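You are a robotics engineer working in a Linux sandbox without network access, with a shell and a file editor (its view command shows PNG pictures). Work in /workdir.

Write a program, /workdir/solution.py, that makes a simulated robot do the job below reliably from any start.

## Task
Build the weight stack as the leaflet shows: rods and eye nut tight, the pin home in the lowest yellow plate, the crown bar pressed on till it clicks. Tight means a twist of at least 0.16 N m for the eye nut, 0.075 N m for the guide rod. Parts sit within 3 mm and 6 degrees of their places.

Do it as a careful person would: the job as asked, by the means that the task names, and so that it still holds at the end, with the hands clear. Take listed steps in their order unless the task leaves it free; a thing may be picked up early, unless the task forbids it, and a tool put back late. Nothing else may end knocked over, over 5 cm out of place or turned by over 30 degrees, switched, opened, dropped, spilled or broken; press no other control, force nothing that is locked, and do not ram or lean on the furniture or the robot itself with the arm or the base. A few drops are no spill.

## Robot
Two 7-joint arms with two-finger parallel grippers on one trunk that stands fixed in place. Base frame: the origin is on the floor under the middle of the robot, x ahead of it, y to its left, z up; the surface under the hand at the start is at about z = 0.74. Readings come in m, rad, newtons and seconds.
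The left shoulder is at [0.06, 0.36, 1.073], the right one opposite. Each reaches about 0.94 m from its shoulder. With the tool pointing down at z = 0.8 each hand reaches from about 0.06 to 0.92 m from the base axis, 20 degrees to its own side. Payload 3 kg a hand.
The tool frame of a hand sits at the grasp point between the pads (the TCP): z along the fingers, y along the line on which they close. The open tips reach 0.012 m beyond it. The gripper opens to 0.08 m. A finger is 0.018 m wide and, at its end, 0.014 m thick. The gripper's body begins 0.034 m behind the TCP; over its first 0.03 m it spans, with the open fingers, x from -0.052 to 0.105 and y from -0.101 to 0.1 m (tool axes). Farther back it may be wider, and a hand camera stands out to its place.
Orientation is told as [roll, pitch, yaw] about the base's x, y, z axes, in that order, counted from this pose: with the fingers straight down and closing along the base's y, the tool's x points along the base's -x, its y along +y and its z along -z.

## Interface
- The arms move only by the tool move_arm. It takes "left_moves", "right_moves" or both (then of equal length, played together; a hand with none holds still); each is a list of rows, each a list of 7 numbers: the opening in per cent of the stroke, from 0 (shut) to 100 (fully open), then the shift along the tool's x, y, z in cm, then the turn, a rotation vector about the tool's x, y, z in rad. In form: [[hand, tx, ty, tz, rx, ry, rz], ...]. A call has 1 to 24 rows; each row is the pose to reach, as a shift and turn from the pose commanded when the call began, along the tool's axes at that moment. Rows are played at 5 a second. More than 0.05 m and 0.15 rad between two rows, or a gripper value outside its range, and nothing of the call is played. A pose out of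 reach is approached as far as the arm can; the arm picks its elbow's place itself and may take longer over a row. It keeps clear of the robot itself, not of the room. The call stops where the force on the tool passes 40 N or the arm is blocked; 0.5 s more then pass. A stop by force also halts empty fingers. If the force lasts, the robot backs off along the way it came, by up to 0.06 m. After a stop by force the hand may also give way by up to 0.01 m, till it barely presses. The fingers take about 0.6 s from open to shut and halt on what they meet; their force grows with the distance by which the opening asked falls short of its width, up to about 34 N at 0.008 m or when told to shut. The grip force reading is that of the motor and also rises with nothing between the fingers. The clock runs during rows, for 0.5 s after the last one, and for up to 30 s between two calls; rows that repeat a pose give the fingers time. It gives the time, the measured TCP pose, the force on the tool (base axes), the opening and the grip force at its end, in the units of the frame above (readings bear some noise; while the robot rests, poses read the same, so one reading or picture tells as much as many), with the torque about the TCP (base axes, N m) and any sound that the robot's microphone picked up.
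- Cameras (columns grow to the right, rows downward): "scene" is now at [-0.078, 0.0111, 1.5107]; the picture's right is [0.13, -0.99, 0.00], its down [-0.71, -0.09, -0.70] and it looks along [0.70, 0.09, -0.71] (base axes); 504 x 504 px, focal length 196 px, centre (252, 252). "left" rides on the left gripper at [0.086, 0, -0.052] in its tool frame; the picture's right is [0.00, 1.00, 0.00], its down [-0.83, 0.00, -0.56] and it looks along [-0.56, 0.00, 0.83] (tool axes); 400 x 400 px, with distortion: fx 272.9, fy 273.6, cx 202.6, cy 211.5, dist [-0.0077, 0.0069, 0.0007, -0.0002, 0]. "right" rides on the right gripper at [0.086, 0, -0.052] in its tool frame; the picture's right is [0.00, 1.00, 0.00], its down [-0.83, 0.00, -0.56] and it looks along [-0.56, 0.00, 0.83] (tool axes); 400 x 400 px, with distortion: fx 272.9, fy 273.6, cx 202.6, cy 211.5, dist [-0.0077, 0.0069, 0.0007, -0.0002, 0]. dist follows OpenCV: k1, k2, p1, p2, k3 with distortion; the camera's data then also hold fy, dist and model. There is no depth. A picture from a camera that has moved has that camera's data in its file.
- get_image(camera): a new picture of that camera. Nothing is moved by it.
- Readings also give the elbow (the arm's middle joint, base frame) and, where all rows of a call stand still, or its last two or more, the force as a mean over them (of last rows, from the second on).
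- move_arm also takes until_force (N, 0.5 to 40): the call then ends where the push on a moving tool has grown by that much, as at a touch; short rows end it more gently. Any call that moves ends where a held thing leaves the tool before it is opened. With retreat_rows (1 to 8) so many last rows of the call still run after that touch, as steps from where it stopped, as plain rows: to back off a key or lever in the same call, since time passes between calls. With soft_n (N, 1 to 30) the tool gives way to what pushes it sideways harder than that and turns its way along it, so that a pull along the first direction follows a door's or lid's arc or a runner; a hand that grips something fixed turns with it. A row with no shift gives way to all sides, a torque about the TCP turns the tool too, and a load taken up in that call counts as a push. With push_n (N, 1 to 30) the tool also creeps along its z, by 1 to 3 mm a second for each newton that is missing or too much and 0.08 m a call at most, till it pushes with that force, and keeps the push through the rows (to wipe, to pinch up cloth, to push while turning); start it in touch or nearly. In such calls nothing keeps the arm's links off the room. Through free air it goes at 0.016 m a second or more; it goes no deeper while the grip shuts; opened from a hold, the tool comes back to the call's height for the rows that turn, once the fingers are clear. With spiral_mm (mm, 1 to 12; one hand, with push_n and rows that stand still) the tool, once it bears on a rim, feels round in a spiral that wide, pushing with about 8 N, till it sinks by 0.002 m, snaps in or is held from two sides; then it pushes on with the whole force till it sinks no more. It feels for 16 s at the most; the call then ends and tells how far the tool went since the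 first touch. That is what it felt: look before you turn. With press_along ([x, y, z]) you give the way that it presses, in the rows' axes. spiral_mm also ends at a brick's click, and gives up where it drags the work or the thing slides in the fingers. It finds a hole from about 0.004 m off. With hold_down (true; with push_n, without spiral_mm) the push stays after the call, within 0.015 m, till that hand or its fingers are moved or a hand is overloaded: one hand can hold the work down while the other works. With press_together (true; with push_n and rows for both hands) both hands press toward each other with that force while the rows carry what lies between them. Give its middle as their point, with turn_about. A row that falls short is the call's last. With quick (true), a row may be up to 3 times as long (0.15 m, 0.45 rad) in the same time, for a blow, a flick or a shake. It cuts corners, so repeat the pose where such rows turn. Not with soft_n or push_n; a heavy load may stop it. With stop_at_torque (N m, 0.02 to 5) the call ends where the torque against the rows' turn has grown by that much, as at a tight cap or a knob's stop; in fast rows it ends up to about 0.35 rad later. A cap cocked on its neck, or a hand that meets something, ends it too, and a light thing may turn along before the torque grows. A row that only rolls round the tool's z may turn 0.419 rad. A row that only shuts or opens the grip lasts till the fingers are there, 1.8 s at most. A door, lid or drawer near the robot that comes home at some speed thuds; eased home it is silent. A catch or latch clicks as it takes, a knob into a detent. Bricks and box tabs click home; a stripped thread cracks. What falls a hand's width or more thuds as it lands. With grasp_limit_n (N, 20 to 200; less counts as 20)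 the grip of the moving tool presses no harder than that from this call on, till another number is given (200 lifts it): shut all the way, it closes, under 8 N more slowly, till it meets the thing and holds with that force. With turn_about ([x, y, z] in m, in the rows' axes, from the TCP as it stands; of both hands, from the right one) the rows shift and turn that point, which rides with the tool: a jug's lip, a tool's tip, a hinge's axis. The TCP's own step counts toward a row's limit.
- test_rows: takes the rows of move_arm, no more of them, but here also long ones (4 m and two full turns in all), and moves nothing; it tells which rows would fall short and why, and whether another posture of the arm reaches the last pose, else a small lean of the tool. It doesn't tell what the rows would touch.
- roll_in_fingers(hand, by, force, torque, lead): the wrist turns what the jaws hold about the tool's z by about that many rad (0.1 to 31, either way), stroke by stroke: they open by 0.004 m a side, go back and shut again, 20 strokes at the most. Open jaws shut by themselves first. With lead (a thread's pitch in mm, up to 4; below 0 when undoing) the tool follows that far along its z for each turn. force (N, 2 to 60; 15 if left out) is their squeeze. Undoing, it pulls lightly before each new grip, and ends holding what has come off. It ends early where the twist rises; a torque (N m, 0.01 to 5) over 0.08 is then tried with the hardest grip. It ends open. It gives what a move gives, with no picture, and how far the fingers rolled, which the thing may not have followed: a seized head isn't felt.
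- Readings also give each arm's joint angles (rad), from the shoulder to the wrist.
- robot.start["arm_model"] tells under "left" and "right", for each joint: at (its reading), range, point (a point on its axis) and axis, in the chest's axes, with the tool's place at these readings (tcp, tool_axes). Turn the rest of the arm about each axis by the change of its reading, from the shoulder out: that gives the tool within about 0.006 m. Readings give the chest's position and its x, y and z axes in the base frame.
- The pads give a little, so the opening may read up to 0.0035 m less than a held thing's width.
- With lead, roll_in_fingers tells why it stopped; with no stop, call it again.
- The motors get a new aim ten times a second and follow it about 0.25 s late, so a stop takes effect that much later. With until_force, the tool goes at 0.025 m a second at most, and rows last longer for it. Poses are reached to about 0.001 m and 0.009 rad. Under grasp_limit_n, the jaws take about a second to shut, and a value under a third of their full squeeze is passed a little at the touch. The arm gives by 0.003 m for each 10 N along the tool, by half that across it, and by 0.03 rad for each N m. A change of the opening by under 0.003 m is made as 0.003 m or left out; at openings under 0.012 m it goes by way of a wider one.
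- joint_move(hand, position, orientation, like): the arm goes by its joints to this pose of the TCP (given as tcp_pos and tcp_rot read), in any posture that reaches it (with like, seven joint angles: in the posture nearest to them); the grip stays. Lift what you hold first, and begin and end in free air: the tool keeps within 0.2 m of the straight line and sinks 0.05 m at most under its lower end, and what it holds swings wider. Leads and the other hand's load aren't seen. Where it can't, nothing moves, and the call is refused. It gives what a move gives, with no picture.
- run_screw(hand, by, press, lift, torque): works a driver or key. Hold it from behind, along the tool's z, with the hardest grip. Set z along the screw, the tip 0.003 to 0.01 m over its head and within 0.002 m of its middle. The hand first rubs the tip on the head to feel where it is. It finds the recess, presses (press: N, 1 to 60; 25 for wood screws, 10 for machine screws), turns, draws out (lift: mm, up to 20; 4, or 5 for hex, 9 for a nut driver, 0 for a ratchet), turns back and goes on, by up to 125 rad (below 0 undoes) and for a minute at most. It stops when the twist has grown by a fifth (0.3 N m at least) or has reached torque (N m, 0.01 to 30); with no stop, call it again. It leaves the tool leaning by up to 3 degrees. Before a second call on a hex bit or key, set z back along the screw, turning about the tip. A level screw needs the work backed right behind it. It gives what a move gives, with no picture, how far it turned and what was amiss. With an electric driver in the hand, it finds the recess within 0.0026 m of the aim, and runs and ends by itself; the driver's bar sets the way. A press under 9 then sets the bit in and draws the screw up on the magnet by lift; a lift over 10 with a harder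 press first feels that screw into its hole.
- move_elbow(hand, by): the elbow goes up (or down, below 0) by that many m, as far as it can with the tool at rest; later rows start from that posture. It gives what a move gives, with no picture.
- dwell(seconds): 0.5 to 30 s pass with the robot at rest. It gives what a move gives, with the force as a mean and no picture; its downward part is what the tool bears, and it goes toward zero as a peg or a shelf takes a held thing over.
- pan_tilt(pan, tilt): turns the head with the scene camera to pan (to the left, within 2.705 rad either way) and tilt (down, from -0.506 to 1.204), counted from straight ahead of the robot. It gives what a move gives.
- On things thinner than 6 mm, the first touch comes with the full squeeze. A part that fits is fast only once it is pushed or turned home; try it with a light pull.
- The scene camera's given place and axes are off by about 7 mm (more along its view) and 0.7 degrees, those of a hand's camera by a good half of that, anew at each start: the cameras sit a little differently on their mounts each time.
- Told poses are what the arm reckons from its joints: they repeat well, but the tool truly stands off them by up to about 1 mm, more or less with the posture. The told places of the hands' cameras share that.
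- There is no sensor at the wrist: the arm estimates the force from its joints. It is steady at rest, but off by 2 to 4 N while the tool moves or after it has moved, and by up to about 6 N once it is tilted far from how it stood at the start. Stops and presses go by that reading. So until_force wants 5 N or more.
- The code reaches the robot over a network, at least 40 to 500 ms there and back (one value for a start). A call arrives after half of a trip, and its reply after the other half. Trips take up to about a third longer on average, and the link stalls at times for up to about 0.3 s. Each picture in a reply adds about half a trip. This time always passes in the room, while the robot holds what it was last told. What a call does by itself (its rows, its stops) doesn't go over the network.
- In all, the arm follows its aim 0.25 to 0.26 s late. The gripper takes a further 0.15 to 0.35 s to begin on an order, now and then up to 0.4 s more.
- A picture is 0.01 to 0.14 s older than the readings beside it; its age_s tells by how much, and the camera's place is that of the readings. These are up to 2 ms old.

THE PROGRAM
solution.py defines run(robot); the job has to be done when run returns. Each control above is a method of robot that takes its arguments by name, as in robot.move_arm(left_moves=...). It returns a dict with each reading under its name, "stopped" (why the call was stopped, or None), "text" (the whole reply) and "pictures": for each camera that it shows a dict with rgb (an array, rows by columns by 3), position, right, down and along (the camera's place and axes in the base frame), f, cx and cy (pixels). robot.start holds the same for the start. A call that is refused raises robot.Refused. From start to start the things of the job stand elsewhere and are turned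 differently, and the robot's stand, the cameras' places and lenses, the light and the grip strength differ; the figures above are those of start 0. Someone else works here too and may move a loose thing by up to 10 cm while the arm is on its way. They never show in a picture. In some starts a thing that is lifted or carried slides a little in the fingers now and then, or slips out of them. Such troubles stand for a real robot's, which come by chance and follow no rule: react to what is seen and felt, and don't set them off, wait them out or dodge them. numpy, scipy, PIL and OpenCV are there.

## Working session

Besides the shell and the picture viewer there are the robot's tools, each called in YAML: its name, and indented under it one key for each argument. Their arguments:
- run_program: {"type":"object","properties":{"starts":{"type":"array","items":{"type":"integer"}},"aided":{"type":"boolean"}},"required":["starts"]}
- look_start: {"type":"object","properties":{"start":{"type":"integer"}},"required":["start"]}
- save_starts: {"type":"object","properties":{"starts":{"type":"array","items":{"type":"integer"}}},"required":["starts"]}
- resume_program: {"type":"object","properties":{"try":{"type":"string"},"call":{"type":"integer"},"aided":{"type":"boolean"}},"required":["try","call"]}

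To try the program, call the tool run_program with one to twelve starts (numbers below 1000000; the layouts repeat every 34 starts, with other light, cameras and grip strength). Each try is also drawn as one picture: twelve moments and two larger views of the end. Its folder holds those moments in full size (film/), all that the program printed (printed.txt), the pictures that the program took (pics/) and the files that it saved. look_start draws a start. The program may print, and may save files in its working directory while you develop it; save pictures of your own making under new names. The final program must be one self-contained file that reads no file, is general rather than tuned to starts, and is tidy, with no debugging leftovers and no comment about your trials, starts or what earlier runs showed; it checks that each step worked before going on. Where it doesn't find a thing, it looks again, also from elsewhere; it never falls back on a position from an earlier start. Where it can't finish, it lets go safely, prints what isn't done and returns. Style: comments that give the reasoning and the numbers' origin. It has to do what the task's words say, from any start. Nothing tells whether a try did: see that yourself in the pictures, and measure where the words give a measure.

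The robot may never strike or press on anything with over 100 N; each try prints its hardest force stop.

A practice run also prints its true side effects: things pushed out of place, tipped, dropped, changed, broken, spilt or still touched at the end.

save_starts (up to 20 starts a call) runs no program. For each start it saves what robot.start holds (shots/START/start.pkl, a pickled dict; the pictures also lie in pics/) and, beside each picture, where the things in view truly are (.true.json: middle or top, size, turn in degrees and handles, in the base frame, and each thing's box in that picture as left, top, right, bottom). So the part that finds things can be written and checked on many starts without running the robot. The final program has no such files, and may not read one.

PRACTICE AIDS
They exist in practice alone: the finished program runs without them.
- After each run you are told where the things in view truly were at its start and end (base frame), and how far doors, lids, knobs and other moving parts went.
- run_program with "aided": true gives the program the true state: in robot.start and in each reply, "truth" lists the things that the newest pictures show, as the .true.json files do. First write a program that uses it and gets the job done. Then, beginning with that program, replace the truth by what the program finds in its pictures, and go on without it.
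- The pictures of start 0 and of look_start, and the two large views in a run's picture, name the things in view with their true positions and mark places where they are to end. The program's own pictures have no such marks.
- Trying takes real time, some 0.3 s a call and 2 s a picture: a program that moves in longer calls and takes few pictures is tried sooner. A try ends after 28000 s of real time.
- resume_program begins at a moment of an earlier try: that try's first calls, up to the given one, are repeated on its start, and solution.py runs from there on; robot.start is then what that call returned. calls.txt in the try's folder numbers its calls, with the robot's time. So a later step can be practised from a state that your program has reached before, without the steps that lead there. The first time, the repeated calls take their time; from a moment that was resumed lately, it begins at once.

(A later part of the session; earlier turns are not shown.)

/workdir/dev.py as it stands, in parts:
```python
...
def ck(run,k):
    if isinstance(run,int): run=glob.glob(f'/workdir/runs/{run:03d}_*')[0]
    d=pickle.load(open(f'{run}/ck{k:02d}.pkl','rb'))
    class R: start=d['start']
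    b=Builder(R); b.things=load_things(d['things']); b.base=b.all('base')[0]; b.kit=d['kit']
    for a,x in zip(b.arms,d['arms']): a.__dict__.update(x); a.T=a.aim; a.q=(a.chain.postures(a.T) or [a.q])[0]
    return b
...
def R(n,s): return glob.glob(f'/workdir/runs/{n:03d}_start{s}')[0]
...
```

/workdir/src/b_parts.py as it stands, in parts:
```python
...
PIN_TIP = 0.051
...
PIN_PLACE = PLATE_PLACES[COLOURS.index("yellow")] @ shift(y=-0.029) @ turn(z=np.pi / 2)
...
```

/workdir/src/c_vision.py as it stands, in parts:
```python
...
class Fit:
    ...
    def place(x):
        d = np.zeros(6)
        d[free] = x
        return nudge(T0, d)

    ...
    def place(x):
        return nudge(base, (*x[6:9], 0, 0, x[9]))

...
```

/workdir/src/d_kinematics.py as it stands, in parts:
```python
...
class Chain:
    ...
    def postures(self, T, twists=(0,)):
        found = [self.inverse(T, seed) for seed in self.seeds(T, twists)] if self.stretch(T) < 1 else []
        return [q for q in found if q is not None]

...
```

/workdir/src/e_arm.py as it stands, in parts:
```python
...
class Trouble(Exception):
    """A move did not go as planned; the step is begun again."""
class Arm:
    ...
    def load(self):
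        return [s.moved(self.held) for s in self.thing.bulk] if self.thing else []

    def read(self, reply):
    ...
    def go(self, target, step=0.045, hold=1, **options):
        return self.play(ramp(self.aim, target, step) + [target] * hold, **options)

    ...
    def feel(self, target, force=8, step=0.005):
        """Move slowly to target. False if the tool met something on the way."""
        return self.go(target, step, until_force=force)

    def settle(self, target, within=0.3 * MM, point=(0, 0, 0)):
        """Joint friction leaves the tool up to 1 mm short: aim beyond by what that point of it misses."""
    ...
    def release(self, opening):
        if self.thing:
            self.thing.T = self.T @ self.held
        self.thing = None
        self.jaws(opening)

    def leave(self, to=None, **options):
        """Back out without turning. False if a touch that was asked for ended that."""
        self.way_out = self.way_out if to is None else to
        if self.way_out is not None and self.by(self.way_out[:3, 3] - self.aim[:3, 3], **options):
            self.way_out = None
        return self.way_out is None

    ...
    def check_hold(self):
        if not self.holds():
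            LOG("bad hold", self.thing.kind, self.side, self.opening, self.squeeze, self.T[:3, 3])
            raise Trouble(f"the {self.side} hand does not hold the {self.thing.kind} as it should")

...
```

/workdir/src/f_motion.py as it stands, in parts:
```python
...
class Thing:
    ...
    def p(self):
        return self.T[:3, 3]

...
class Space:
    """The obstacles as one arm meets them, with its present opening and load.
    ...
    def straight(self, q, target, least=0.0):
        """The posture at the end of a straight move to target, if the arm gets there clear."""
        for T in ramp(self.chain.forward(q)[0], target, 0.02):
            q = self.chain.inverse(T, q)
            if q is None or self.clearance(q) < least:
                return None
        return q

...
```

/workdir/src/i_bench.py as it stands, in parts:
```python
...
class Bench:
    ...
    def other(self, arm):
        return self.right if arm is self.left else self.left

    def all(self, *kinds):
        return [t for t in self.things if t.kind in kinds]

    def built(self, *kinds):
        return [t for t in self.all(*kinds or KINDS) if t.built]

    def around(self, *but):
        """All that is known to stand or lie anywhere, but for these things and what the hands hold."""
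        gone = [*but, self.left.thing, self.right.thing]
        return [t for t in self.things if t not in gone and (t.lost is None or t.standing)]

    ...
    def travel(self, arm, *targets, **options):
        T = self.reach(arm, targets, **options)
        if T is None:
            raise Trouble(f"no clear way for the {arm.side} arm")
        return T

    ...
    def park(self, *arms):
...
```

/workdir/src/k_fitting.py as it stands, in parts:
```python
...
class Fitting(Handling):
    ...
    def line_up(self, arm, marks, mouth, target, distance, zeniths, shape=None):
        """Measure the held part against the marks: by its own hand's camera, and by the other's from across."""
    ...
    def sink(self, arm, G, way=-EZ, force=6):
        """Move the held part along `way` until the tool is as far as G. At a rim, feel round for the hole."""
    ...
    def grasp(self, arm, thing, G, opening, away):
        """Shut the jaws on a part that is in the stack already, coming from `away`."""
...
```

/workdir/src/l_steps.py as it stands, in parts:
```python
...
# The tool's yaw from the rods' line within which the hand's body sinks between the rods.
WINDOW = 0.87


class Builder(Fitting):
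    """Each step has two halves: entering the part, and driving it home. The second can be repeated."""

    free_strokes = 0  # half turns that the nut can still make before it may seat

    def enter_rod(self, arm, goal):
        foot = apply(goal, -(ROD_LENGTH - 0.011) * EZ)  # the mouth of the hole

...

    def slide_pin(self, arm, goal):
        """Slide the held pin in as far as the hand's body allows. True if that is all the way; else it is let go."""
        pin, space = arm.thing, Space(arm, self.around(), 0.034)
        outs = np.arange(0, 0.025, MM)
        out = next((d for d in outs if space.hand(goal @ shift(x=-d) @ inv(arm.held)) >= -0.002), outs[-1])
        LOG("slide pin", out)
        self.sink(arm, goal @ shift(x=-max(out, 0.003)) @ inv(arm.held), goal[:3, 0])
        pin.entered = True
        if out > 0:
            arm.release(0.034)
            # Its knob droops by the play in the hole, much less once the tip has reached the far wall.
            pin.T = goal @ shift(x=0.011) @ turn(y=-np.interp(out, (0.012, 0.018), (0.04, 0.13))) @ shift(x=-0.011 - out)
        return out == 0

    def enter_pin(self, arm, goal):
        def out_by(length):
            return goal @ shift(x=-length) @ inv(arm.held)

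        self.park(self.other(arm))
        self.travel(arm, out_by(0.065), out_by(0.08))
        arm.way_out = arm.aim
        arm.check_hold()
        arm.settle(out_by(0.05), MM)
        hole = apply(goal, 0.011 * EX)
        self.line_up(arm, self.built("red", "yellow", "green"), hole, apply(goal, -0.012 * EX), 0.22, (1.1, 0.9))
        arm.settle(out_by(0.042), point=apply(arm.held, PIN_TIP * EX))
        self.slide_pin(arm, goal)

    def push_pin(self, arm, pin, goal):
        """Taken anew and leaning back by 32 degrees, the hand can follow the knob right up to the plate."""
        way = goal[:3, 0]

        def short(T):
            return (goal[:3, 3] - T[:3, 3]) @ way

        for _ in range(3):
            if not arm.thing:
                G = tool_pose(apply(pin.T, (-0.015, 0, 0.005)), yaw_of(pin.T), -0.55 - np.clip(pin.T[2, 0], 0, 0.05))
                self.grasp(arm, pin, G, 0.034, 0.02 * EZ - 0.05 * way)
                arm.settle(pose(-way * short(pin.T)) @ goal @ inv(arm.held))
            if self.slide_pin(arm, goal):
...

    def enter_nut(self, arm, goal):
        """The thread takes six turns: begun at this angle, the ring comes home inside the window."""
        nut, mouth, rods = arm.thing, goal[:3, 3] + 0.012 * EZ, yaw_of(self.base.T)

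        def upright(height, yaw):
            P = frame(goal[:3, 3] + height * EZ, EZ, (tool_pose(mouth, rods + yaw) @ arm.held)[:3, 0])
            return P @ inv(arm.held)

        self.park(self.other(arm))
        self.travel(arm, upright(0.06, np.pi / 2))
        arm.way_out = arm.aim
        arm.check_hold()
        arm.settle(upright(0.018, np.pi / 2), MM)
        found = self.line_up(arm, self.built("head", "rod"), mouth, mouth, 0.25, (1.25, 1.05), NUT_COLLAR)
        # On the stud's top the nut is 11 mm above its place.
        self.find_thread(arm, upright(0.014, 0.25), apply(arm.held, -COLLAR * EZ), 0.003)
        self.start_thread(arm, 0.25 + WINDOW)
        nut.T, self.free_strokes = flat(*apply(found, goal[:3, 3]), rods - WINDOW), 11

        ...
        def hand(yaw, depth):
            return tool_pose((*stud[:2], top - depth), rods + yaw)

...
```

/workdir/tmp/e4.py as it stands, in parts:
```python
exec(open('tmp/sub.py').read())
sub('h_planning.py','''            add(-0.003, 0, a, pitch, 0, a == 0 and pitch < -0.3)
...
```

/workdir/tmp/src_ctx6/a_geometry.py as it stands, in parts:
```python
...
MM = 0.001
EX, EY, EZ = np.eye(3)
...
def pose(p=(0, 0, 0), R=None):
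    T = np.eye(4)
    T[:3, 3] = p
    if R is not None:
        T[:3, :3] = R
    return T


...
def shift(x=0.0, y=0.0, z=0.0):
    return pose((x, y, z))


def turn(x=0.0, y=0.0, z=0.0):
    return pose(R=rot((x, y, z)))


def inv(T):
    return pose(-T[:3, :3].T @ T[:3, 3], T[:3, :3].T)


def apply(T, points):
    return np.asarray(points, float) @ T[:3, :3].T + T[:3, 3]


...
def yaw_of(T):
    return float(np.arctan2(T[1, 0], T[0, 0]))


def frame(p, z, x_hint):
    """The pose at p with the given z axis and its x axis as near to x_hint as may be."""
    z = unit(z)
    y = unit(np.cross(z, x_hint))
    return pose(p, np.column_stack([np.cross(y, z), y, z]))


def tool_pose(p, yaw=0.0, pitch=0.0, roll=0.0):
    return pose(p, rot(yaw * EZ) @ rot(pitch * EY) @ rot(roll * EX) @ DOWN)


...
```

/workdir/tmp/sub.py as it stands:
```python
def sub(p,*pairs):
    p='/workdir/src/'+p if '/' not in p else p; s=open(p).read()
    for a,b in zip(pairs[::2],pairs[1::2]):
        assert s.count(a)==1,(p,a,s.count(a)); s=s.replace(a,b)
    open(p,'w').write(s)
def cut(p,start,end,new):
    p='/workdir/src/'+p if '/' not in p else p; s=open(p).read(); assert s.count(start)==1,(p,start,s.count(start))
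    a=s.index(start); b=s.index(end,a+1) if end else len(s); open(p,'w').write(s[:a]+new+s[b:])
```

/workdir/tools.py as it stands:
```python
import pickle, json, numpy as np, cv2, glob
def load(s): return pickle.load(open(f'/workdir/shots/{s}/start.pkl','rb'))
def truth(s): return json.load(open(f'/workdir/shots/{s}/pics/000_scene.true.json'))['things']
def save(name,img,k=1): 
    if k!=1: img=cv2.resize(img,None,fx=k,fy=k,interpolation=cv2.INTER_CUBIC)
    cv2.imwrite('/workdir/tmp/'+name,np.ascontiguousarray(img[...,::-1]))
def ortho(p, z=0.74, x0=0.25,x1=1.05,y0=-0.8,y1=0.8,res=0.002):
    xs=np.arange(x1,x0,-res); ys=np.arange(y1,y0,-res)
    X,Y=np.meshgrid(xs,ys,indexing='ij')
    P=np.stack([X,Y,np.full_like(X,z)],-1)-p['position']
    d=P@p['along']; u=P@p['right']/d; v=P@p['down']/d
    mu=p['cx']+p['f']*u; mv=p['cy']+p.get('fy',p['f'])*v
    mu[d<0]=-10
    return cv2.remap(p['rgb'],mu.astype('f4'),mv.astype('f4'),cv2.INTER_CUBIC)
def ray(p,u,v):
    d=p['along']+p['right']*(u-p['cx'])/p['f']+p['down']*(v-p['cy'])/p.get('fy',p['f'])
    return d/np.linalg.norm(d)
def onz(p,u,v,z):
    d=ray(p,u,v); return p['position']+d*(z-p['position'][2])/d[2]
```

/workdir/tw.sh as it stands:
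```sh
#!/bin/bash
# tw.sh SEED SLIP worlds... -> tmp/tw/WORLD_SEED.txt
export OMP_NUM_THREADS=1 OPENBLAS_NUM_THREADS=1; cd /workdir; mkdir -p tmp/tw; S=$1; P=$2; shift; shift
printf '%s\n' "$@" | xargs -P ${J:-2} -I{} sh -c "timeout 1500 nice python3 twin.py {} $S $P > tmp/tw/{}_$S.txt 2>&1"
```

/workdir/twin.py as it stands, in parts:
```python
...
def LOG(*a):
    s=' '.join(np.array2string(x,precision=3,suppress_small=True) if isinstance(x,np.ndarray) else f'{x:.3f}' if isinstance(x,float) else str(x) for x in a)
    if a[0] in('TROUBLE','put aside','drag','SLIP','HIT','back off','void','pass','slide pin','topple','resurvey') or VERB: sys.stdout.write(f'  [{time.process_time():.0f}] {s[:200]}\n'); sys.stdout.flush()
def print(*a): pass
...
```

```bash
cd /workdir && cat dbg.py lg.sh; wc -l twin.py; grep -n "RESULT" tmp/tw/*.txt | tail -40 | cut -c1-200
```

```text
import pickle, time, traceback, glob, os
np.set_printoptions(precision=4,suppress=True,linewidth=250)
class Counting:
    def __init__(s,r): s.r=r; s.n=0; s.t=0; s.last_move=0; s.start=r.start; s.Refused=r.Refused; s.truth=None
    def __getattr__(s,k):
        f=getattr(s.r,k)
        def g(**kw):
            s.n+=1; out=f(**kw); s.t=out.get('t',s.t)
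            if k!='get_image': s.last_move=s.n
            t=out['text']
            if out.get('stopped') or k=='roll_in_fingers' or any(w in t for w in('out of reach','leant','blocked','heard','went since')):
                ex=[l for l in t.split('\n') if not l.startswith(('left_','right_','chest','head','t:')) and 'joints allow' not in l]
                LOG('   !!',k,' | '.join(ex).replace("the force on the tool changed by as much as was asked; the commanded pose now lies on the row's line, as far along as the tool got",'touch')[:330])
            if 'passed its limit' in t and RESUME: raise KeyError('force stop')
            return out
        return g
ROBOT=None; LOGF=None
def LOG(*a):
    global LOGF
    if ROBOT is None: return print(*a)
    if LOGF is None: LOGF=open('log.txt','a')
    f=lambda x: np.array2string(np.asarray(x),precision=4 if np.abs(x).max()<.3 else 3 if np.abs(x).max()<1.5 else 1,suppress_small=True) if isinstance(x,np.ndarray) and x.size else f'{x:.4g}' if isinstance(x,float) else str(x)
    LOGF.write(f'[{ROBOT.n} {ROBOT.t:.0f}s v{NV[0]-1}] '+' '.join(map(f,a))+'\n'); LOGF.flush()
NV=[0]
_look=Arm.look
def _dlook(s):
    v=_look(s); d={k:x for k,x in v.__dict__.items() if k in('told','cam','tool','opening','f','c','dist','size','wood')}
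    d|={'side':s.side,'T':s.T,'rgb':v.rgb,'classes':None,'held':s.held if s.thing else None,'kind':s.thing and s.thing.kind}
    pickle.dump(d,open(f'v{NV[0]:03d}.pkl','wb')); NV[0]+=1; return v
Arm.look=_dlook
PARTS=dict(base=BASE,head=HEAD,stand=STAND,holder=HOLDER,rod=ROD)|{k:v.part for k,v in KINDS.items()}
def dump_things(things): return [(t.kind,t.T,t.built,[(s.T,s.half,s.round) for s in t.part.solids] if t.kind in('clutter','wall') else None) for t in things]
def load_things(L):
    out=[]
    for k,T,b,so in L:
        t=Thing(k,Clutter([Solid(*x) for x in so]) if so else PARTS[k],T); t.built=t.entered=b; out.append(t)
    return out
def checkpoint(b,k):
    for a in b.arms: a.play([a.aim])
    d=dict(step=k,call=ROBOT.n,things=dump_things(b.things),kit=b.kit,start=START,arms=[dict(fix=a.fix,bias=a.bias,wood=a.wood,grip=a.grip,aim=a.aim) for a in b.arms])
    pickle.dump(d,open(f'ck{k+2:02d}.pkl','wb')); LOG('=== checkpoint',k+2,'call',ROBOT.n,'cpu %.0f'%time.process_time(),'q3',b.left.q[2],b.right.q[2])
def restore(robot,path):
    global START
    d=pickle.load(open(path,'rb')); START=d['start']; now=robot.start
    robot.start=dict(START)|{k:v for k,v in now.items() if k!='arm_model'}
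    b=Builder(robot); robot.n=d['call']
    b.things=load_things(d['things']); b.base=b.all('base')[0]; b.kit=d['kit']
    for a,x in zip(b.arms,d['arms']): a.__dict__.update(x); a.read(now)
    return b,d['step']
def run(robot):
    global ROBOT,START
    ROBOT=Counting(robot)
    try:
        if RESUME: b,k0=restore(ROBOT,RESUME)
        else:
            START={k:v for k,v in robot.start.items() if k not in('pictures','truth')}
            b=Builder(ROBOT); b.survey(); k0=-1
            LOG('found',[(t.kind,*map(float,t.p[:2].round(3))) for t in b.things],'missing',[k.name for k in KINDS.values() if len(b.all(k.name))<k.count],'bias',b.left.bias*1000)
            checkpoint(b,-1)
        if 'exp' in globals():
            for a in b.arms: a.aim=a.T; a.grip=a.opening
            k0=exp(b)
        if k0<0: b.prepare(); k0=0; checkpoint(b,0)
        for k,s in enumerate(b.plan()):
            if k>=k0 and k<STOP: LOG('--- step',k,s[0]); b.step(*s); b.keep_pin_home(); checkpoint(b,k+1)
        b.wind_up(); print('done',ROBOT.n,'calls',ROBOT.t,'s')
    except Exception as e:
        LOG(traceback.format_exc()); print('FAILED',repr(e)[:200])
        if isinstance(e,Hopeless): b.wind_up()
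#!/bin/bash
# lg.sh run start pattern before after
grep -v -e '^  ' -e '^Traceback' runs/$(printf %03d $1)_start$2/log.txt | sed -e "s/; the commanded pose is now the measured one//; s/ (the readings are from after the stop)//" | grep -m${6:-1} -B$4 -A$5 -e "$3" | cut -c1-200
112 twin.py
tmp/tw/24_1_0.txt:20:RESULT 24_1 seed 0: FAIL step 15 Hopeless('the pin could not be put in its place') cpu 23 {'calls': 445, 'looks': 102}
tmp/tw/35_13_0.txt:23:RESULT 35_13 seed 0: FAIL step 9 Hopeless('the yellow could not be put in its place') cpu 96 {'calls': 309, 'looks': 86}
tmp/tw/35_2_0.txt:18:RESULT 35_2 seed 0: FAIL step 15 Hopeless('the pin could not be put in its place') cpu 34 {'calls': 417, 'looks': 91}
tmp/tw/35_7_0.txt:12:RESULT 35_7 seed 0: OK cpu 17 {'calls': 545, 'looks': 107, 'rolled': 3.101592653589793}
```

```bash
cd /workdir && cat twin.py; cat tmp/tw/35_2_0.txt | cut -c1-220 | tail -8; cat tmp/tw/35_13_0.txt | cut -c1-220 | tail -14
```

```text
"""python3 twin.py WORLD SEED SLIP -> plans a whole build without the robot"""
import sys,traceback
exec(open('/workdir/dev.py').read())
world,seed,SLIP=sys.argv[1],int(sys.argv[2]),float(sys.argv[3]); VERB=len(sys.argv)>4
rng=np.random.default_rng(seed); EV=[]
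def LOG(*a):
    s=' '.join(np.array2string(x,precision=3,suppress_small=True) if isinstance(x,np.ndarray) else f'{x:.3f}' if isinstance(x,float) else str(x) for x in a)
    if a[0] in('TROUBLE','put aside','drag','SLIP','HIT','back off','void','pass','slide pin','topple','resurvey') or VERB: sys.stdout.write(f'  [{time.process_time():.0f}] {s[:200]}\n'); sys.stdout.flush()
def print(*a): pass
def make(world):
    if not world.startswith('w'):
        n,s=world.split('_'); return ck(R(int(n),int(s)),1)
    s=int(world[1:]); b=ck(R(37,11),1); W,tb=pickle.load(open(f'/workdir/tmp/w{s}.pkl','rb'))
    b.things=load_things([(k,T,False,so) for k,T,so in W]); b.base=b.all('base')[0]
    b.kit=(tb[0]+.02,tb[1]-.06,b.all('stand')[0].p[1]-.13,tb[3]-.02); return b
b=make(world); POOL=[]; N=dict(calls=0,looks=0)
for a in b.arms: a.q=a.home_posture; a.T=a.aim=a.home; a.opening=a.grip=.08; a.squeeze=0; a.doom=None; a.text=''
def drop(arm):
    t=arm.thing; k=KINDS[t.kind]; p=apply(arm.T@arm.held,t.skin[:,:3].mean(0)); others=b.around()+POOL
    for i in range(400):
        if t.part is NUT: rest=NUT_RESTS[int(rng.random()<.85)]
        elif t.part is ROD: rest=shift(z=.006)@turn(y=np.pi/2)@shift(z=.12)
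        elif t.part is HEAD: rest=shift(z=.0186)@turn(x=1.475)@turn(z=np.pi*rng.integers(2))
        elif t.part in(PLATE,CROWN) and rng.random()<.15: rest=shift(z=k.width/2)@turn(x=np.pi/2)
        else: rest=shift(z=k.height)
        xy=p[:2]+rng.normal(0,.02+i*.001+.05*(t.part in(ROD,HEAD)),2)
        T=flat(*xy,TABLE,rng.uniform(-np.pi,np.pi))@rest; P=t.at(T).points()
        if xy[0]<b.kit[0]+.04 or xy[0]>min(b.kit[1],b.base.p[0]+.2) or not b.kit[2]<xy[1]<b.kit[3]-.03: continue
        if all((s.distance(P[:,:3])-P[:,3]).min()>.001 for o in others for s in o.solids()): break
    t.true=T; LOG('SLIP',t.kind,T[:3,3],yaw_of(T),T[2,2])
def play(s,poses,**o):
    N['calls']+=1+len(poses)//24; s.text=''
    if s.grip>s.opening or s.squeeze==0: s.opening=s.grip; s.squeeze=0
    check=len(poses)>5 and not o
    if check: sp=Space(s,b.around()+[b.other(s)]+POOL,s.opening,[])
    for i,T in enumerate(poses):
        assert norm(T[:3,3]-s.aim[:3,3])<.0501 and norm(rotvec(inv(s.aim)@T))<.42,'row too long'
        q=s.chain.inverse(T,s.q)
        if q is None: s.text='out of reach'; raise Trouble(f'{s.side} IK '+str(T[:3,3].round(3))+str(s.q.round(2))+' in '+'<'.join(f.name for f in traceback.extract_stack()[-2:-6:-1]))
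        s.q=q; s.T=s.aim=T
        if check and (c:=sp.clearance(q))<-.009: LOG('HIT',s.side,c,T[:3,3],'<'.join(f.name for f in traceback.extract_stack()[-2:-7:-1])); check=False
        if s.doom is not None and s.thing:
            s.doom-=1
            if s.doom<0: s.doom=None; drop(s); s.opening=0.; s.text='left the tool'; raise Trouble('left the tool')
    if 'until_force' in o and (traceback.extract_stack()[-4].name=='start_thread' or traceback.extract_stack()[-4].name=='drag' and o['until_force']==5): return False
    return True
Arm.play=play
def take(s,t,squeeze=0.):
    s.grip=squeeze; s.thing,s.held=t,inv(s.T)@t.T; s.held[1,3]=0; up=s.holds_upright(); s.squeeze=20
    s.opening={'head':.036 if up else .012,'nut':.006 if up else .0205}.get(t.kind,KINDS[t.kind].width)-.001
    s.doom=int(rng.integers(3,14)) if traceback.extract_stack()[-2].name=='pick' and rng.random()<SLIP else None
Arm.take=take
_jaws=Arm.jaws
def jaws(s,o):
    _jaws(s,o)
    if o==0 and traceback.extract_stack()[-2].name=='take_ring': s.opening=.0055; s.squeeze=20
Arm.jaws=jaws
def roll(s,by,torque):
    s.squeeze=0; s.grip=s.opening=.014
    if by>5: return True
    N['rolled']=N.get('rolled',0)+by; s.play(ramp(s.aim,s.aim@turn(z=by),.01,.3)); return N['rolled']>1.6
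Arm.roll=roll
def look(s): N['looks']+=1; return 1
Arm.look=look
def swing(s): s.q=s.home_posture
Arm.swing_home=swing
def close_fit(part,T,*a,**k): return Fit(T,1.)
B=Builder
B.confirm=lambda s,t,v:True; B.regard=lambda s,*a,**k:None; B.anchor=lambda s,*a,**k:HERE
B.locate=lambda s,t,g,v: None if getattr(t,'true',None) is not None else g
def poke(s,arm,G,tip):
    arm.go(G); d=.008 if traceback.extract_stack()[-2].name=='enter_rod' else .0065; arm.by(-d*EZ,until_force=5); return d
B.poke=poke
def pc(s,arm,c,g): arm.clicked=True; return _pc(s,arm,c,g)
_pc=B.press_crown; B.press_crown=pc
_seek=B.seek
def seek(s,t):
    T=getattr(t,'true',None); u=Thing(t.kind,t.part,t.T if T is None else T); POOL.append(u); _seek(s,t)
B.seek=seek
def still(s,t): s.look_round(t.p-.04*EZ,.24,2); return False
B.still_stands=still
def restock(s,views,area,kinds):
    if len(views)<2: LOG('HIT','too few views',len(views))
    new=POOL[:]; s.things+=new; POOL.clear()
    for t in new:
        if t.part is ROD:
            for e in(0,-ROD_LENGTH): LOG('stud views',len(s.look_round(apply(t.T,e*EZ),.14,2)))
B.restock=restock
B.resurvey=lambda s,a=0: LOG('resurvey')
B.follow_base=lambda s: s.look_round(s.base.p,.28,2)
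_drag=B.drag
def drag(s,t,press,path): t.true=path[-1][1]; _drag(s,t,press,path); t.true=None
B.drag=drag
_top=B.topple
def topple(s,t):
    t.true=flat(*t.p[:2],TABLE+KINDS[t.kind].height,yaw_of(t.T)); r=_top(s,t); LOG('topple',r); t.true=None; return r
B.topple=topple
_po=B.pass_over
def po(s,arm): LOG('pass',arm.side,arm.thing.kind); return _po(s,arm)
B.pass_over=po
sys.stdout.write(f'== {world} seed {seed} missing {[k.name for k in KINDS.values() if len(b.all(k.name))<k.count]}\n')
k=-1
try:
    b.prepare()
    for k,st in enumerate(b.plan()):
        LOG('step',k,st[0]); b.step(*st); b.keep_pin_home()
    b.wind_up(); res='OK'
except Exception as e:
    res=f'FAIL step {k} {e!r}'
    if not isinstance(e,Hopeless): traceback.print_exc()
    pickle.dump(dict(things=dump_things(b.things),kit=b.kit),open(f'/workdir/tmp/fail_{world}_{seed}.pkl','wb'))
sys.stdout.write(f'RESULT {world} seed {seed}: {res} cpu {time.process_time():.0f} {N}\n')
  [33] TROUBLE pin no clear way for the right arm
  [33] TROUBLE pin no clear way for the right arm
  [33] TROUBLE pin no clear way for the right arm
  [33] TROUBLE pin no clear way for the right arm
  [34] TROUBLE pin no clear way for the right arm
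  [34] TROUBLE pin no clear way for the right arm
  [34] TROUBLE pin no clear way for the right arm
RESULT 35_2 seed 0: FAIL step 15 Hopeless('the pin could not be put in its place') cpu 34 {'calls': 417, 'looks': 91}
  [34] TROUBLE no clear way for the right arm
  [40] TROUBLE no clear way for the right arm
  [45] TROUBLE no clear way for the right arm
  [55] TROUBLE yellow no clear way for the right arm
  [59] TROUBLE yellow no clear way for the right arm
  [64] TROUBLE yellow no clear way for the right arm
  [68] TROUBLE yellow no clear way for the right arm
  [73] TROUBLE yellow no clear way for the right arm
  [77] TROUBLE yellow no clear way for the right arm
  [82] TROUBLE yellow no clear way for the right arm
  [87] TROUBLE yellow no clear way for the right arm
  [91] TROUBLE yellow no clear way for the right arm
  [96] TROUBLE yellow no clear way for the right arm
RESULT 35_13 seed 0: FAIL step 9 Hopeless('the yellow could not be put in its place') cpu 96 {'calls': 309, 'looks': 86}
```

```bash
cd /workdir && cat > tmp/pin1.py <<'E'
exec(open('/workdir/dev.py').read())
seen=set()
for w in ['35_%d'%s for s in (0,2,4,6,7,8,10,13,21,22,30,31)]+['37_%d'%s for s in (11,14,15,16,18,19,20,23,25,26,27,28)]:
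    n,s=w.split('_'); b=ck(R(int(n),int(s)),1); goal=b.base.T@PIN_PLACE
    out=f'{w} {b.base.p[:2].round(3)} {yaw_of(goal):.2f} '
    for arm in b.arms:
        out+=' | '+arm.side
        for lean in (-.4,-.52,-.59):
            G=tool_pose(apply(goal,(-0.015,0,0.005)),yaw_of(goal),lean)
            qs=[arm.chain.postures(pose(d*goal[:3,0]+e*EZ)@G) for d,e in ((-.065,.02),(-.012,0),(0.01,0))]
            out+=' '+('%.2f/%.2f/%.2f'%tuple(qs[1][0][4:]) if all(qs) else '--')
    print(out)
E
python3 tmp/pin1.py
```

```text
35_0 [0.609 0.11 ] -0.00  | left -1.14/0.15/1.48 -- -- | right -0.57/0.40/1.30 -0.87/0.37/1.59 -1.07/0.39/1.76
35_2 [ 0.56 -0.04] 0.00  | left -0.80/0.28/1.49 -1.17/0.30/1.84 -- | right -1.03/0.18/1.57 -- --
35_4 [0.56 0.06] 0.00  | left -1.08/0.16/1.59 -- -- | right -0.74/0.30/1.46 -1.12/0.32/1.81 --
35_6 [0.61 0.11] -0.00  | left -1.12/0.15/1.48 -- -- | right -0.57/0.40/1.30 -0.87/0.37/1.58 -1.07/0.39/1.76
35_7 [ 0.61  -0.089] 0.00  | left -0.60/0.37/1.30 -0.95/0.35/1.62 -1.13/0.36/1.79 | right -1.02/0.15/1.43 -1.51/0.15/1.91 --
35_8 [0.61 0.11] 0.00  | left -1.12/0.15/1.48 -- -- | right -0.57/0.40/1.30 -0.87/0.37/1.58 -1.07/0.39/1.76
35_10 [0.56 0.06] -0.00  | left -1.08/0.16/1.59 -- -- | right -0.74/0.30/1.46 -1.12/0.32/1.81 --
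35_13 [0.659 0.061] 0.00  | left -0.71/0.18/1.17 -1.23/0.17/1.66 -- | right -0.54/0.35/1.16 -0.89/0.31/1.49 -1.12/0.32/1.70
35_21 [0.66 0.01] -0.00  | left -0.63/0.25/1.17 -1.08/0.23/1.58 -1.32/0.24/1.81 | right -0.58/0.27/1.15 -1.03/0.25/1.56 -1.26/0.26/1.78
35_22 [0.609 0.11 ] 0.00  | left -1.13/0.15/1.48 -- -- | right -0.57/0.40/1.30 -0.87/0.37/1.58 -1.07/0.39/1.76
35_30 [0.66 0.01] -0.00  | left -0.63/0.25/1.17 -1.08/0.22/1.58 -1.32/0.24/1.81 | right -0.58/0.27/1.15 -1.03/0.25/1.56 -1.26/0.26/1.78
35_31 [0.66 0.06] 0.00  | left -0.70/0.18/1.17 -1.23/0.17/1.65 -- | right -0.54/0.35/1.17 -0.90/0.31/1.50 -1.12/0.32/1.70
37_11 [0.61  0.011] -0.00  | left -0.77/0.22/1.34 -1.24/0.23/1.77 -- | right -0.73/0.25/1.34 -1.15/0.25/1.73 --
37_14 [0.61  0.111] -0.00  | left -1.14/0.15/1.49 -- -- | right -0.57/0.40/1.30 -0.87/0.37/1.58 -1.07/0.39/1.76
37_15 [0.61 0.01] 0.00  | left -0.77/0.22/1.34 -1.23/0.24/1.77 -- | right -0.73/0.25/1.33 -1.15/0.24/1.73 --
37_16 [0.559 0.06 ] 0.00  | left -1.08/0.16/1.60 -- -- | right -0.74/0.30/1.46 -1.12/0.32/1.81 --
37_18 [0.559 0.16 ] 0.01  | left -- -- -- | right -0.55/0.45/1.38 -0.85/0.45/1.65 -1.03/0.47/1.80
37_19 [0.56 0.16] 0.00  | left -- -- -- | right -0.55/0.45/1.38 -0.85/0.45/1.65 -1.02/0.47/1.80
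37_20 [0.61 0.06] 0.00  | left -0.89/0.16/1.38 -1.40/0.18/1.86 -- | right -0.63/0.32/1.31 -1.02/0.31/1.66 -1.23/0.34/1.85
37_23 [ 0.56  -0.039] -0.00  | left -0.81/0.28/1.49 -1.18/0.30/1.84 -- | right -1.02/0.19/1.57 -- --
37_25 [0.66  0.059] -0.00  | left -0.70/0.18/1.16 -1.22/0.17/1.65 -- | right -0.54/0.35/1.17 -0.89/0.31/1.50 -1.12/0.33/1.70
37_26 [0.609 0.16 ] 0.00  | left -- -- -- | right -0.49/0.48/1.27 -0.77/0.45/1.53 -0.95/0.46/1.68
37_27 [0.61 0.06] 0.00  | left -0.89/0.16/1.38 -1.40/0.18/1.86 -- | right -0.63/0.32/1.31 -1.02/0.31/1.66 -1.23/0.34/1.85
37_28 [0.609 0.061] -0.00  | left -0.90/0.16/1.38 -1.41/0.18/1.86 -- | right -0.63/0.32/1.31 -1.02/0.31/1.66 -1.23/0.34/1.85
```

```bash
cd /workdir && cat > tmp/pin1.py <<'E'
exec(open('/workdir/dev.py').read())
for w in ['35_2','35_4','35_7','35_13','37_18','37_26']:
    n,s=w.split('_'); b=ck(R(int(n),int(s)),1); goal=b.base.T@PIN_PLACE
    for arm in b.arms:
      for lean in (-.4,-.47):
        out=f'{w} {b.base.p[:2].round(2)} {arm.side:5} {lean}'
        for roll in (-.8,-.6,-.3,-.15,0,.15,.3,.6):
            G=goal@turn(x=roll*arm.sign)@inv(goal)@tool_pose(apply(goal,(-0.015,0,0.005)),yaw_of(goal),lean)
            qs=[arm.chain.postures(pose(d*goal[:3,0])@G) for d,e in ((-.065,.02),(-.012,0),(0.0,0))]
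            out+=' %16s'%('%.1f/%.2f/%.1f'%tuple(qs[1][0][4:]) if all(qs) else '--')
        print(out)
E
python3 tmp/pin1.py
```

```text
35_2 [ 0.56 -0.04] left  -0.4    2.5/0.38/-1.6               --               --               --    -0.8/0.28/1.5    -0.7/0.47/1.4    -0.7/0.66/1.4    -0.7/1.02/1.3
35_2 [ 0.56 -0.04] left  -0.47               --               --               --               --    -1.0/0.29/1.7    -0.9/0.46/1.6    -0.9/0.64/1.5    -0.8/0.99/1.4
35_2 [ 0.56 -0.04] right -0.4    2.4/0.50/-1.5    2.4/0.23/-1.6               --               --    -1.0/0.18/1.6    -0.9/0.37/1.5    -0.9/0.55/1.4    -0.9/0.90/1.3
35_2 [ 0.56 -0.04] right -0.47    2.5/0.52/-1.6    2.6/0.25/-1.8               --               --    -1.3/0.19/1.8    -1.1/0.36/1.6    -1.0/0.53/1.5    -1.0/0.87/1.4
35_4 [0.56 0.06] left  -0.4    2.3/0.53/-1.5    2.4/0.25/-1.6               --               --    -1.1/0.16/1.6    -1.0/0.34/1.5    -0.9/0.53/1.4    -0.9/0.88/1.4
35_4 [0.56 0.06] left  -0.47    2.5/0.55/-1.6    2.6/0.28/-1.8               --               --               --    -1.2/0.34/1.7    -1.1/0.51/1.6    -1.0/0.85/1.4
35_4 [0.56 0.06] right -0.4    2.5/0.34/-1.6               --               --    -1.0/0.15/1.7    -0.7/0.30/1.5    -0.7/0.49/1.4    -0.7/0.69/1.4    -0.7/1.05/1.3
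35_4 [0.56 0.06] right -0.47               --               --               --               --    -1.0/0.30/1.7    -0.9/0.49/1.5    -0.8/0.66/1.5    -0.8/1.01/1.3
35_7 [ 0.61 -0.09] left  -0.4    2.4/0.26/-1.5               --               --    -0.5/0.17/1.3    -0.6/0.37/1.3    -0.6/0.56/1.3    -0.6/0.75/1.3    -0.7/1.11/1.2
35_7 [ 0.61 -0.09] left  -0.47    2.6/0.26/-1.7               --               --    -0.9/0.16/1.6    -0.8/0.35/1.5    -0.8/0.53/1.4    -0.8/0.72/1.4    -0.8/1.08/1.2
35_7 [ 0.61 -0.09] right -0.4    2.2/0.51/-1.5    2.1/0.25/-1.5               --               --    -1.0/0.15/1.4    -0.9/0.31/1.4    -0.9/0.48/1.3    -0.9/0.83/1.3
35_7 [ 0.61 -0.09] right -0.47    2.3/0.53/-1.6    2.4/0.26/-1.7               --               --    -1.3/0.15/1.7    -1.2/0.31/1.6    -1.1/0.47/1.5    -1.0/0.80/1.4
35_13 [0.66 0.06] left  -0.4    2.1/0.44/-1.4    2.0/0.20/-1.3               --               --    -0.7/0.18/1.2    -0.8/0.36/1.2    -0.8/0.54/1.2    -0.9/0.89/1.2
35_13 [0.66 0.06] left  -0.47    2.2/0.43/-1.5    2.2/0.19/-1.5               --               --    -1.0/0.17/1.5    -1.0/0.34/1.4    -1.0/0.52/1.4    -1.0/0.85/1.3
35_13 [0.66 0.06] right -0.4    2.2/0.30/-1.3               --               --    -0.4/0.16/1.1    -0.5/0.35/1.2    -0.6/0.53/1.2    -0.6/0.72/1.2    -0.7/1.08/1.1
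35_13 [0.66 0.06] right -0.47    2.4/0.27/-1.5               --               --    -0.8/0.15/1.4    -0.7/0.32/1.3    -0.7/0.50/1.3    -0.8/0.69/1.3    -0.8/1.03/1.2
37_18 [0.56 0.16] left  -0.4    2.1/0.68/-1.5    2.2/0.40/-1.5               --               --               --    -1.3/0.24/1.6    -1.2/0.43/1.5    -1.1/0.77/1.4
37_18 [0.56 0.16] left  -0.47    2.3/0.68/-1.6    2.3/0.41/-1.7               --               --               --    -1.5/0.26/1.8    -1.4/0.44/1.7    -1.2/0.77/1.5
37_18 [0.56 0.16] right -0.4               --               --               --    -0.6/0.25/1.4    -0.5/0.45/1.4    -0.6/0.66/1.3    -0.6/0.85/1.3    -0.6/1.24/1.2
37_18 [0.56 0.16] right -0.47               --               --               --    -0.8/0.25/1.7    -0.7/0.44/1.5    -0.7/0.64/1.5    -0.7/0.82/1.4    -0.7/1.19/1.2
37_26 [0.61 0.16] left  -0.4    2.0/0.61/-1.4    2.0/0.34/-1.5               --               --               --    -1.1/0.23/1.4    -1.1/0.40/1.4    -1.1/0.75/1.3
37_26 [0.61 0.16] left  -0.47    2.2/0.62/-1.5    2.2/0.36/-1.6               --               --               --    -1.4/0.23/1.6    -1.3/0.39/1.5    -1.2/0.74/1.4
37_26 [0.61 0.16] right -0.4    2.4/0.16/-1.4               --               --    -0.4/0.28/1.2    -0.5/0.48/1.3    -0.5/0.68/1.3    -0.5/0.88/1.2    -0.6/1.27/1.1
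37_26 [0.61 0.16] right -0.47               --               --               --    -0.7/0.26/1.5    -0.6/0.46/1.4    -0.6/0.65/1.3    -0.6/0.84/1.3    -0.6/1.21/1.2
```

```bash
cd /workdir && python3 - <<'E'
exec(open('tmp/sub.py').read())
cut('src/l_steps.py','    def slide_pin(self, arm, goal):','    def enter_nut(self, arm, goal):','''    def slide_pin(self, arm, goal):
        """Slide the held pin in as far as the hand's body allows. True if that is all the way; else it is let go."""
        pin, space = arm.thing, Space(arm, self.around(), 0.034)
        outs = np.arange(0, 0.025, MM)
        out = next((d for d in outs if space.hand(pin_pose(arm, goal, d)) >= -0.002), outs[-1])
        LOG("slide pin", out)
        self.sink(arm, pin_pose(arm, goal, max(out, 0.003)), goal[:3, 0])
        pin.entered = True
        if out > 0:
            arm.release(0.034)
            # Its knob droops by the play in the hole, much less once the tip has reached the far wall.
            pin.T = goal @ shift(x=0.011) @ turn(y=-np.interp(out, (0.012, 0.018), (0.04, 0.13))) @ shift(x=-0.011 - out)
        return out == 0

    def enter_pin(self, arm, goal):
        self.park(self.other(arm))
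        self.travel(arm, pin_pose(arm, goal, 0.065), pin_pose(arm, goal, 0.08))
        arm.way_out = arm.aim
        arm.check_hold()
        arm.settle(pin_pose(arm, goal, 0.05), MM)
        hole = apply(goal, 0.011 * EX)
        self.line_up(arm, self.built("red", "yellow", "green"), hole, apply(goal, -0.012 * EX), 0.22, (1.1, 0.9))
        arm.settle(pin_pose(arm, goal, 0.042), point=apply(arm.held, PIN_TIP * EX))
        self.slide_pin(arm, goal)

    def push_pin(self, arm, pin, goal):
        """Taken anew and leaning back by 32 degrees, the hand can follow the knob right up to the plate."""
        way = goal[:3, 0]

        def short(T):
            return (goal[:3, 3] - T[:3, 3]) @ way

        for _ in range(3):
            if not arm.thing:
                axis = pin.T[:3, 0]
                pin.T = frame(pin.p, EZ - axis[2] * axis, axis) @ turn(x=PIN_ROLL * arm.sign)
                G = pin.T @ tool_pose((-0.015, 0, 0.005), 0, -0.55 + max(0, axis[2] - 0.07))
                self.grasp(arm, pin, G, 0.034, 0.02 * EZ - 0.05 * way)
                arm.settle(pin_pose(arm, goal, short(pin.T)))
            if self.slide_pin(arm, goal):
                break
        else:
            raise Trouble("the hand cannot follow the pin home")
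        for force in (8, 14, 20):
            arm.feel(pose(way * (short(arm.aim @ arm.held) + 0.012)) @ arm.aim, force, 0.002)
            LOG("pin push", ((arm.T @ arm.held)[:3, 3] - goal[:3, 3]) * 1000, arm.force)
            if force > 8 and short(arm.T @ arm.held) < 0.002:
                break
        arm.release(0.034)
        pin.T = goal
        arm.leave()

''')
sub('src/l_steps.py','''WINDOW = 0.87

''','''WINDOW = 0.87
# With the tool leaning back the wrist would be stretched straight. Rolled about the pin, it stays bent.
PIN_ROLL = 0.35


def pin_pose(arm, goal, out):
    """The tool's pose with the held pin so far out of its place."""
    return goal @ shift(x=-out) @ turn(x=PIN_ROLL * arm.sign) @ inv(arm.held)

''')
E
sed -i 's/for lean in (-.4,-.47)/for lean in (-.55,-.62)/; s/(-.8,-.6,-.3,-.15,0,.15,.3,.6)/(.25,.35,.45)/' tmp/pin1.py; python3 tmp/pin1.py | grep -e '--' ; ./tw.sh 0 0 35_2 24_1 37_18 35_4; tail -n 4 tmp/tw/{35_2,24_1,37_18,35_4}_0.txt | cut -c1-200
```

```text
37_18 [0.56 0.16] left  -0.62               --    -1.6/0.55/1.9    -1.6/0.64/1.8
37_26 [0.61 0.16] left  -0.62               --    -1.6/0.48/1.8    -1.5/0.58/1.7
==> tmp/tw/35_2_0.txt <==
  [29] TROUBLE nut right IK [ 0.56  -0.04   0.959][ 0.65  0.27 -0.09  2.03  0.03  0.85  1.96] in start_thread<enter_nut<step<<module>
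  [29] put aside nut [ 0.38  -0.05   0.747] 0.000 0.000 True
  [30] TROUBLE nut right IK [ 0.56  -0.04   0.959][ 0.65  0.27 -0.09  2.03  0.03  0.85  1.96] in start_thread<enter_nut<step<<module>
RESULT 35_2 seed 0: FAIL step 16 Hopeless('the nut could not be put in its place') cpu 30 {'calls': 603, 'looks': 135}

==> tmp/tw/24_1_0.txt <==
  [16] slide pin 0.012
  [16] slide pin 0.000
  [16] pass right nut
RESULT 24_1 seed 0: OK cpu 18 {'calls': 557, 'looks': 114, 'rolled': 3.101592653589793}

==> tmp/tw/37_18_0.txt <==
  [37] TROUBLE buffer right IK [0.599 0.205 1.063][ 0.81  0.74  0.07  1.   -0.05  1.4  -0.71] in go<thread<enter_on_rods<step
  [37] put aside buffer [ 0.48  -0.225  0.747] -0.000 0.000 True
  [38] TROUBLE buffer right IK [0.599 0.205 1.063][ 0.81  0.74  0.07  1.   -0.05  1.4  -0.71] in go<thread<enter_on_rods<step
RESULT 37_18 seed 0: FAIL step 18 Hopeless('the buffer could not be put in its place') cpu 38 {'calls': 660, 'looks': 124, 'rolled': 3.101592653589793}

==> tmp/tw/35_4_0.txt <==
  [14] slide pin 0.012
  [14] slide pin 0.000
  [14] pass right nut
RESULT 35_4 seed 0: OK cpu 16 {'calls': 528, 'looks': 101, 'rolled': 3.1015926535897935}
```

```bash
cd /workdir && cat > tmp/n1.py <<'E'
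exec(open('/workdir/dev.py').read())
import json,glob,collections
b=ck(R(35,2),1); print(yaw_of(b.base.T), b.left.chain.low, b.left.chain.high,b.right.chain.low, b.right.chain.high)
for arm in b.arms:
    print(arm.side,[ (y,[round(float(q[6]),2) for q in arm.chain.postures(tool_pose((.56,-.04,.959),y))]) for y in (1.5,1,.5,0,-.5,-1,-1.32,-1.57,-2,-2.44)])
C=collections.Counter()
for s in range(34):
    f=glob.glob(f'shots/{s}/pics/*scene*.true.json')[0]; d=json.load(open(f))
    L=d if isinstance(d,list) else d.get('things',d)
    if s==0: print(str(L)[:400])
E
python3 tmp/n1.py
```

```text
-1.566975861630648 [-2.8623 -1.7279 -2.8623  0.1047 -2.8623 -0.576  -3.6477] [2.8623 1.7279 2.8623 3.0369 2.8623 3.1241 2.0769] [-2.8623 -1.7279 -2.8623  0.1047 -2.8623 -0.576  -3.6477] [2.8623 1.7279 2.8623 3.0369 2.8623 3.1241 2.0769]
left [(1.5, []), (1, [1.67]), (0.5, [1.17]), (0, [0.67]), (-0.5, [0.17]), (-1, [-0.33]), (-1.32, [-0.65]), (-1.57, [-0.9]), (-2, [-1.33]), (-2.44, [-1.77])]
right [(1.5, [-0.93]), (1, [-0.43]), (0.5, [0.07]), (0, [0.57]), (-0.5, [1.07]), (-1, [1.57]), (-1.32, [1.89]), (-1.57, []), (-2, []), (-2.44, [-3.27])]
[{'name': 'red stack plate', 'centre': [0.884, 0.419, 0.746], 'size': [0.13, 0.036, 0.012], 'yaw': 112.0, 'tilt': 0, 'foot_top_z': [0.74, 0.752]}, {'name': 'red stack plate', 'centre': [0.566, -0.106, 0.746], 'size': [0.13, 0.036, 0.012], 'yaw': -3.0, 'tilt': 0, 'foot_top_z': [0.74, 0.752], 'box': [289, 260, 298, 283]}, {'name': 'red stack plate', 'centre': [0.573, 0.593, 0.746], 'size': [0.13, 0.
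```

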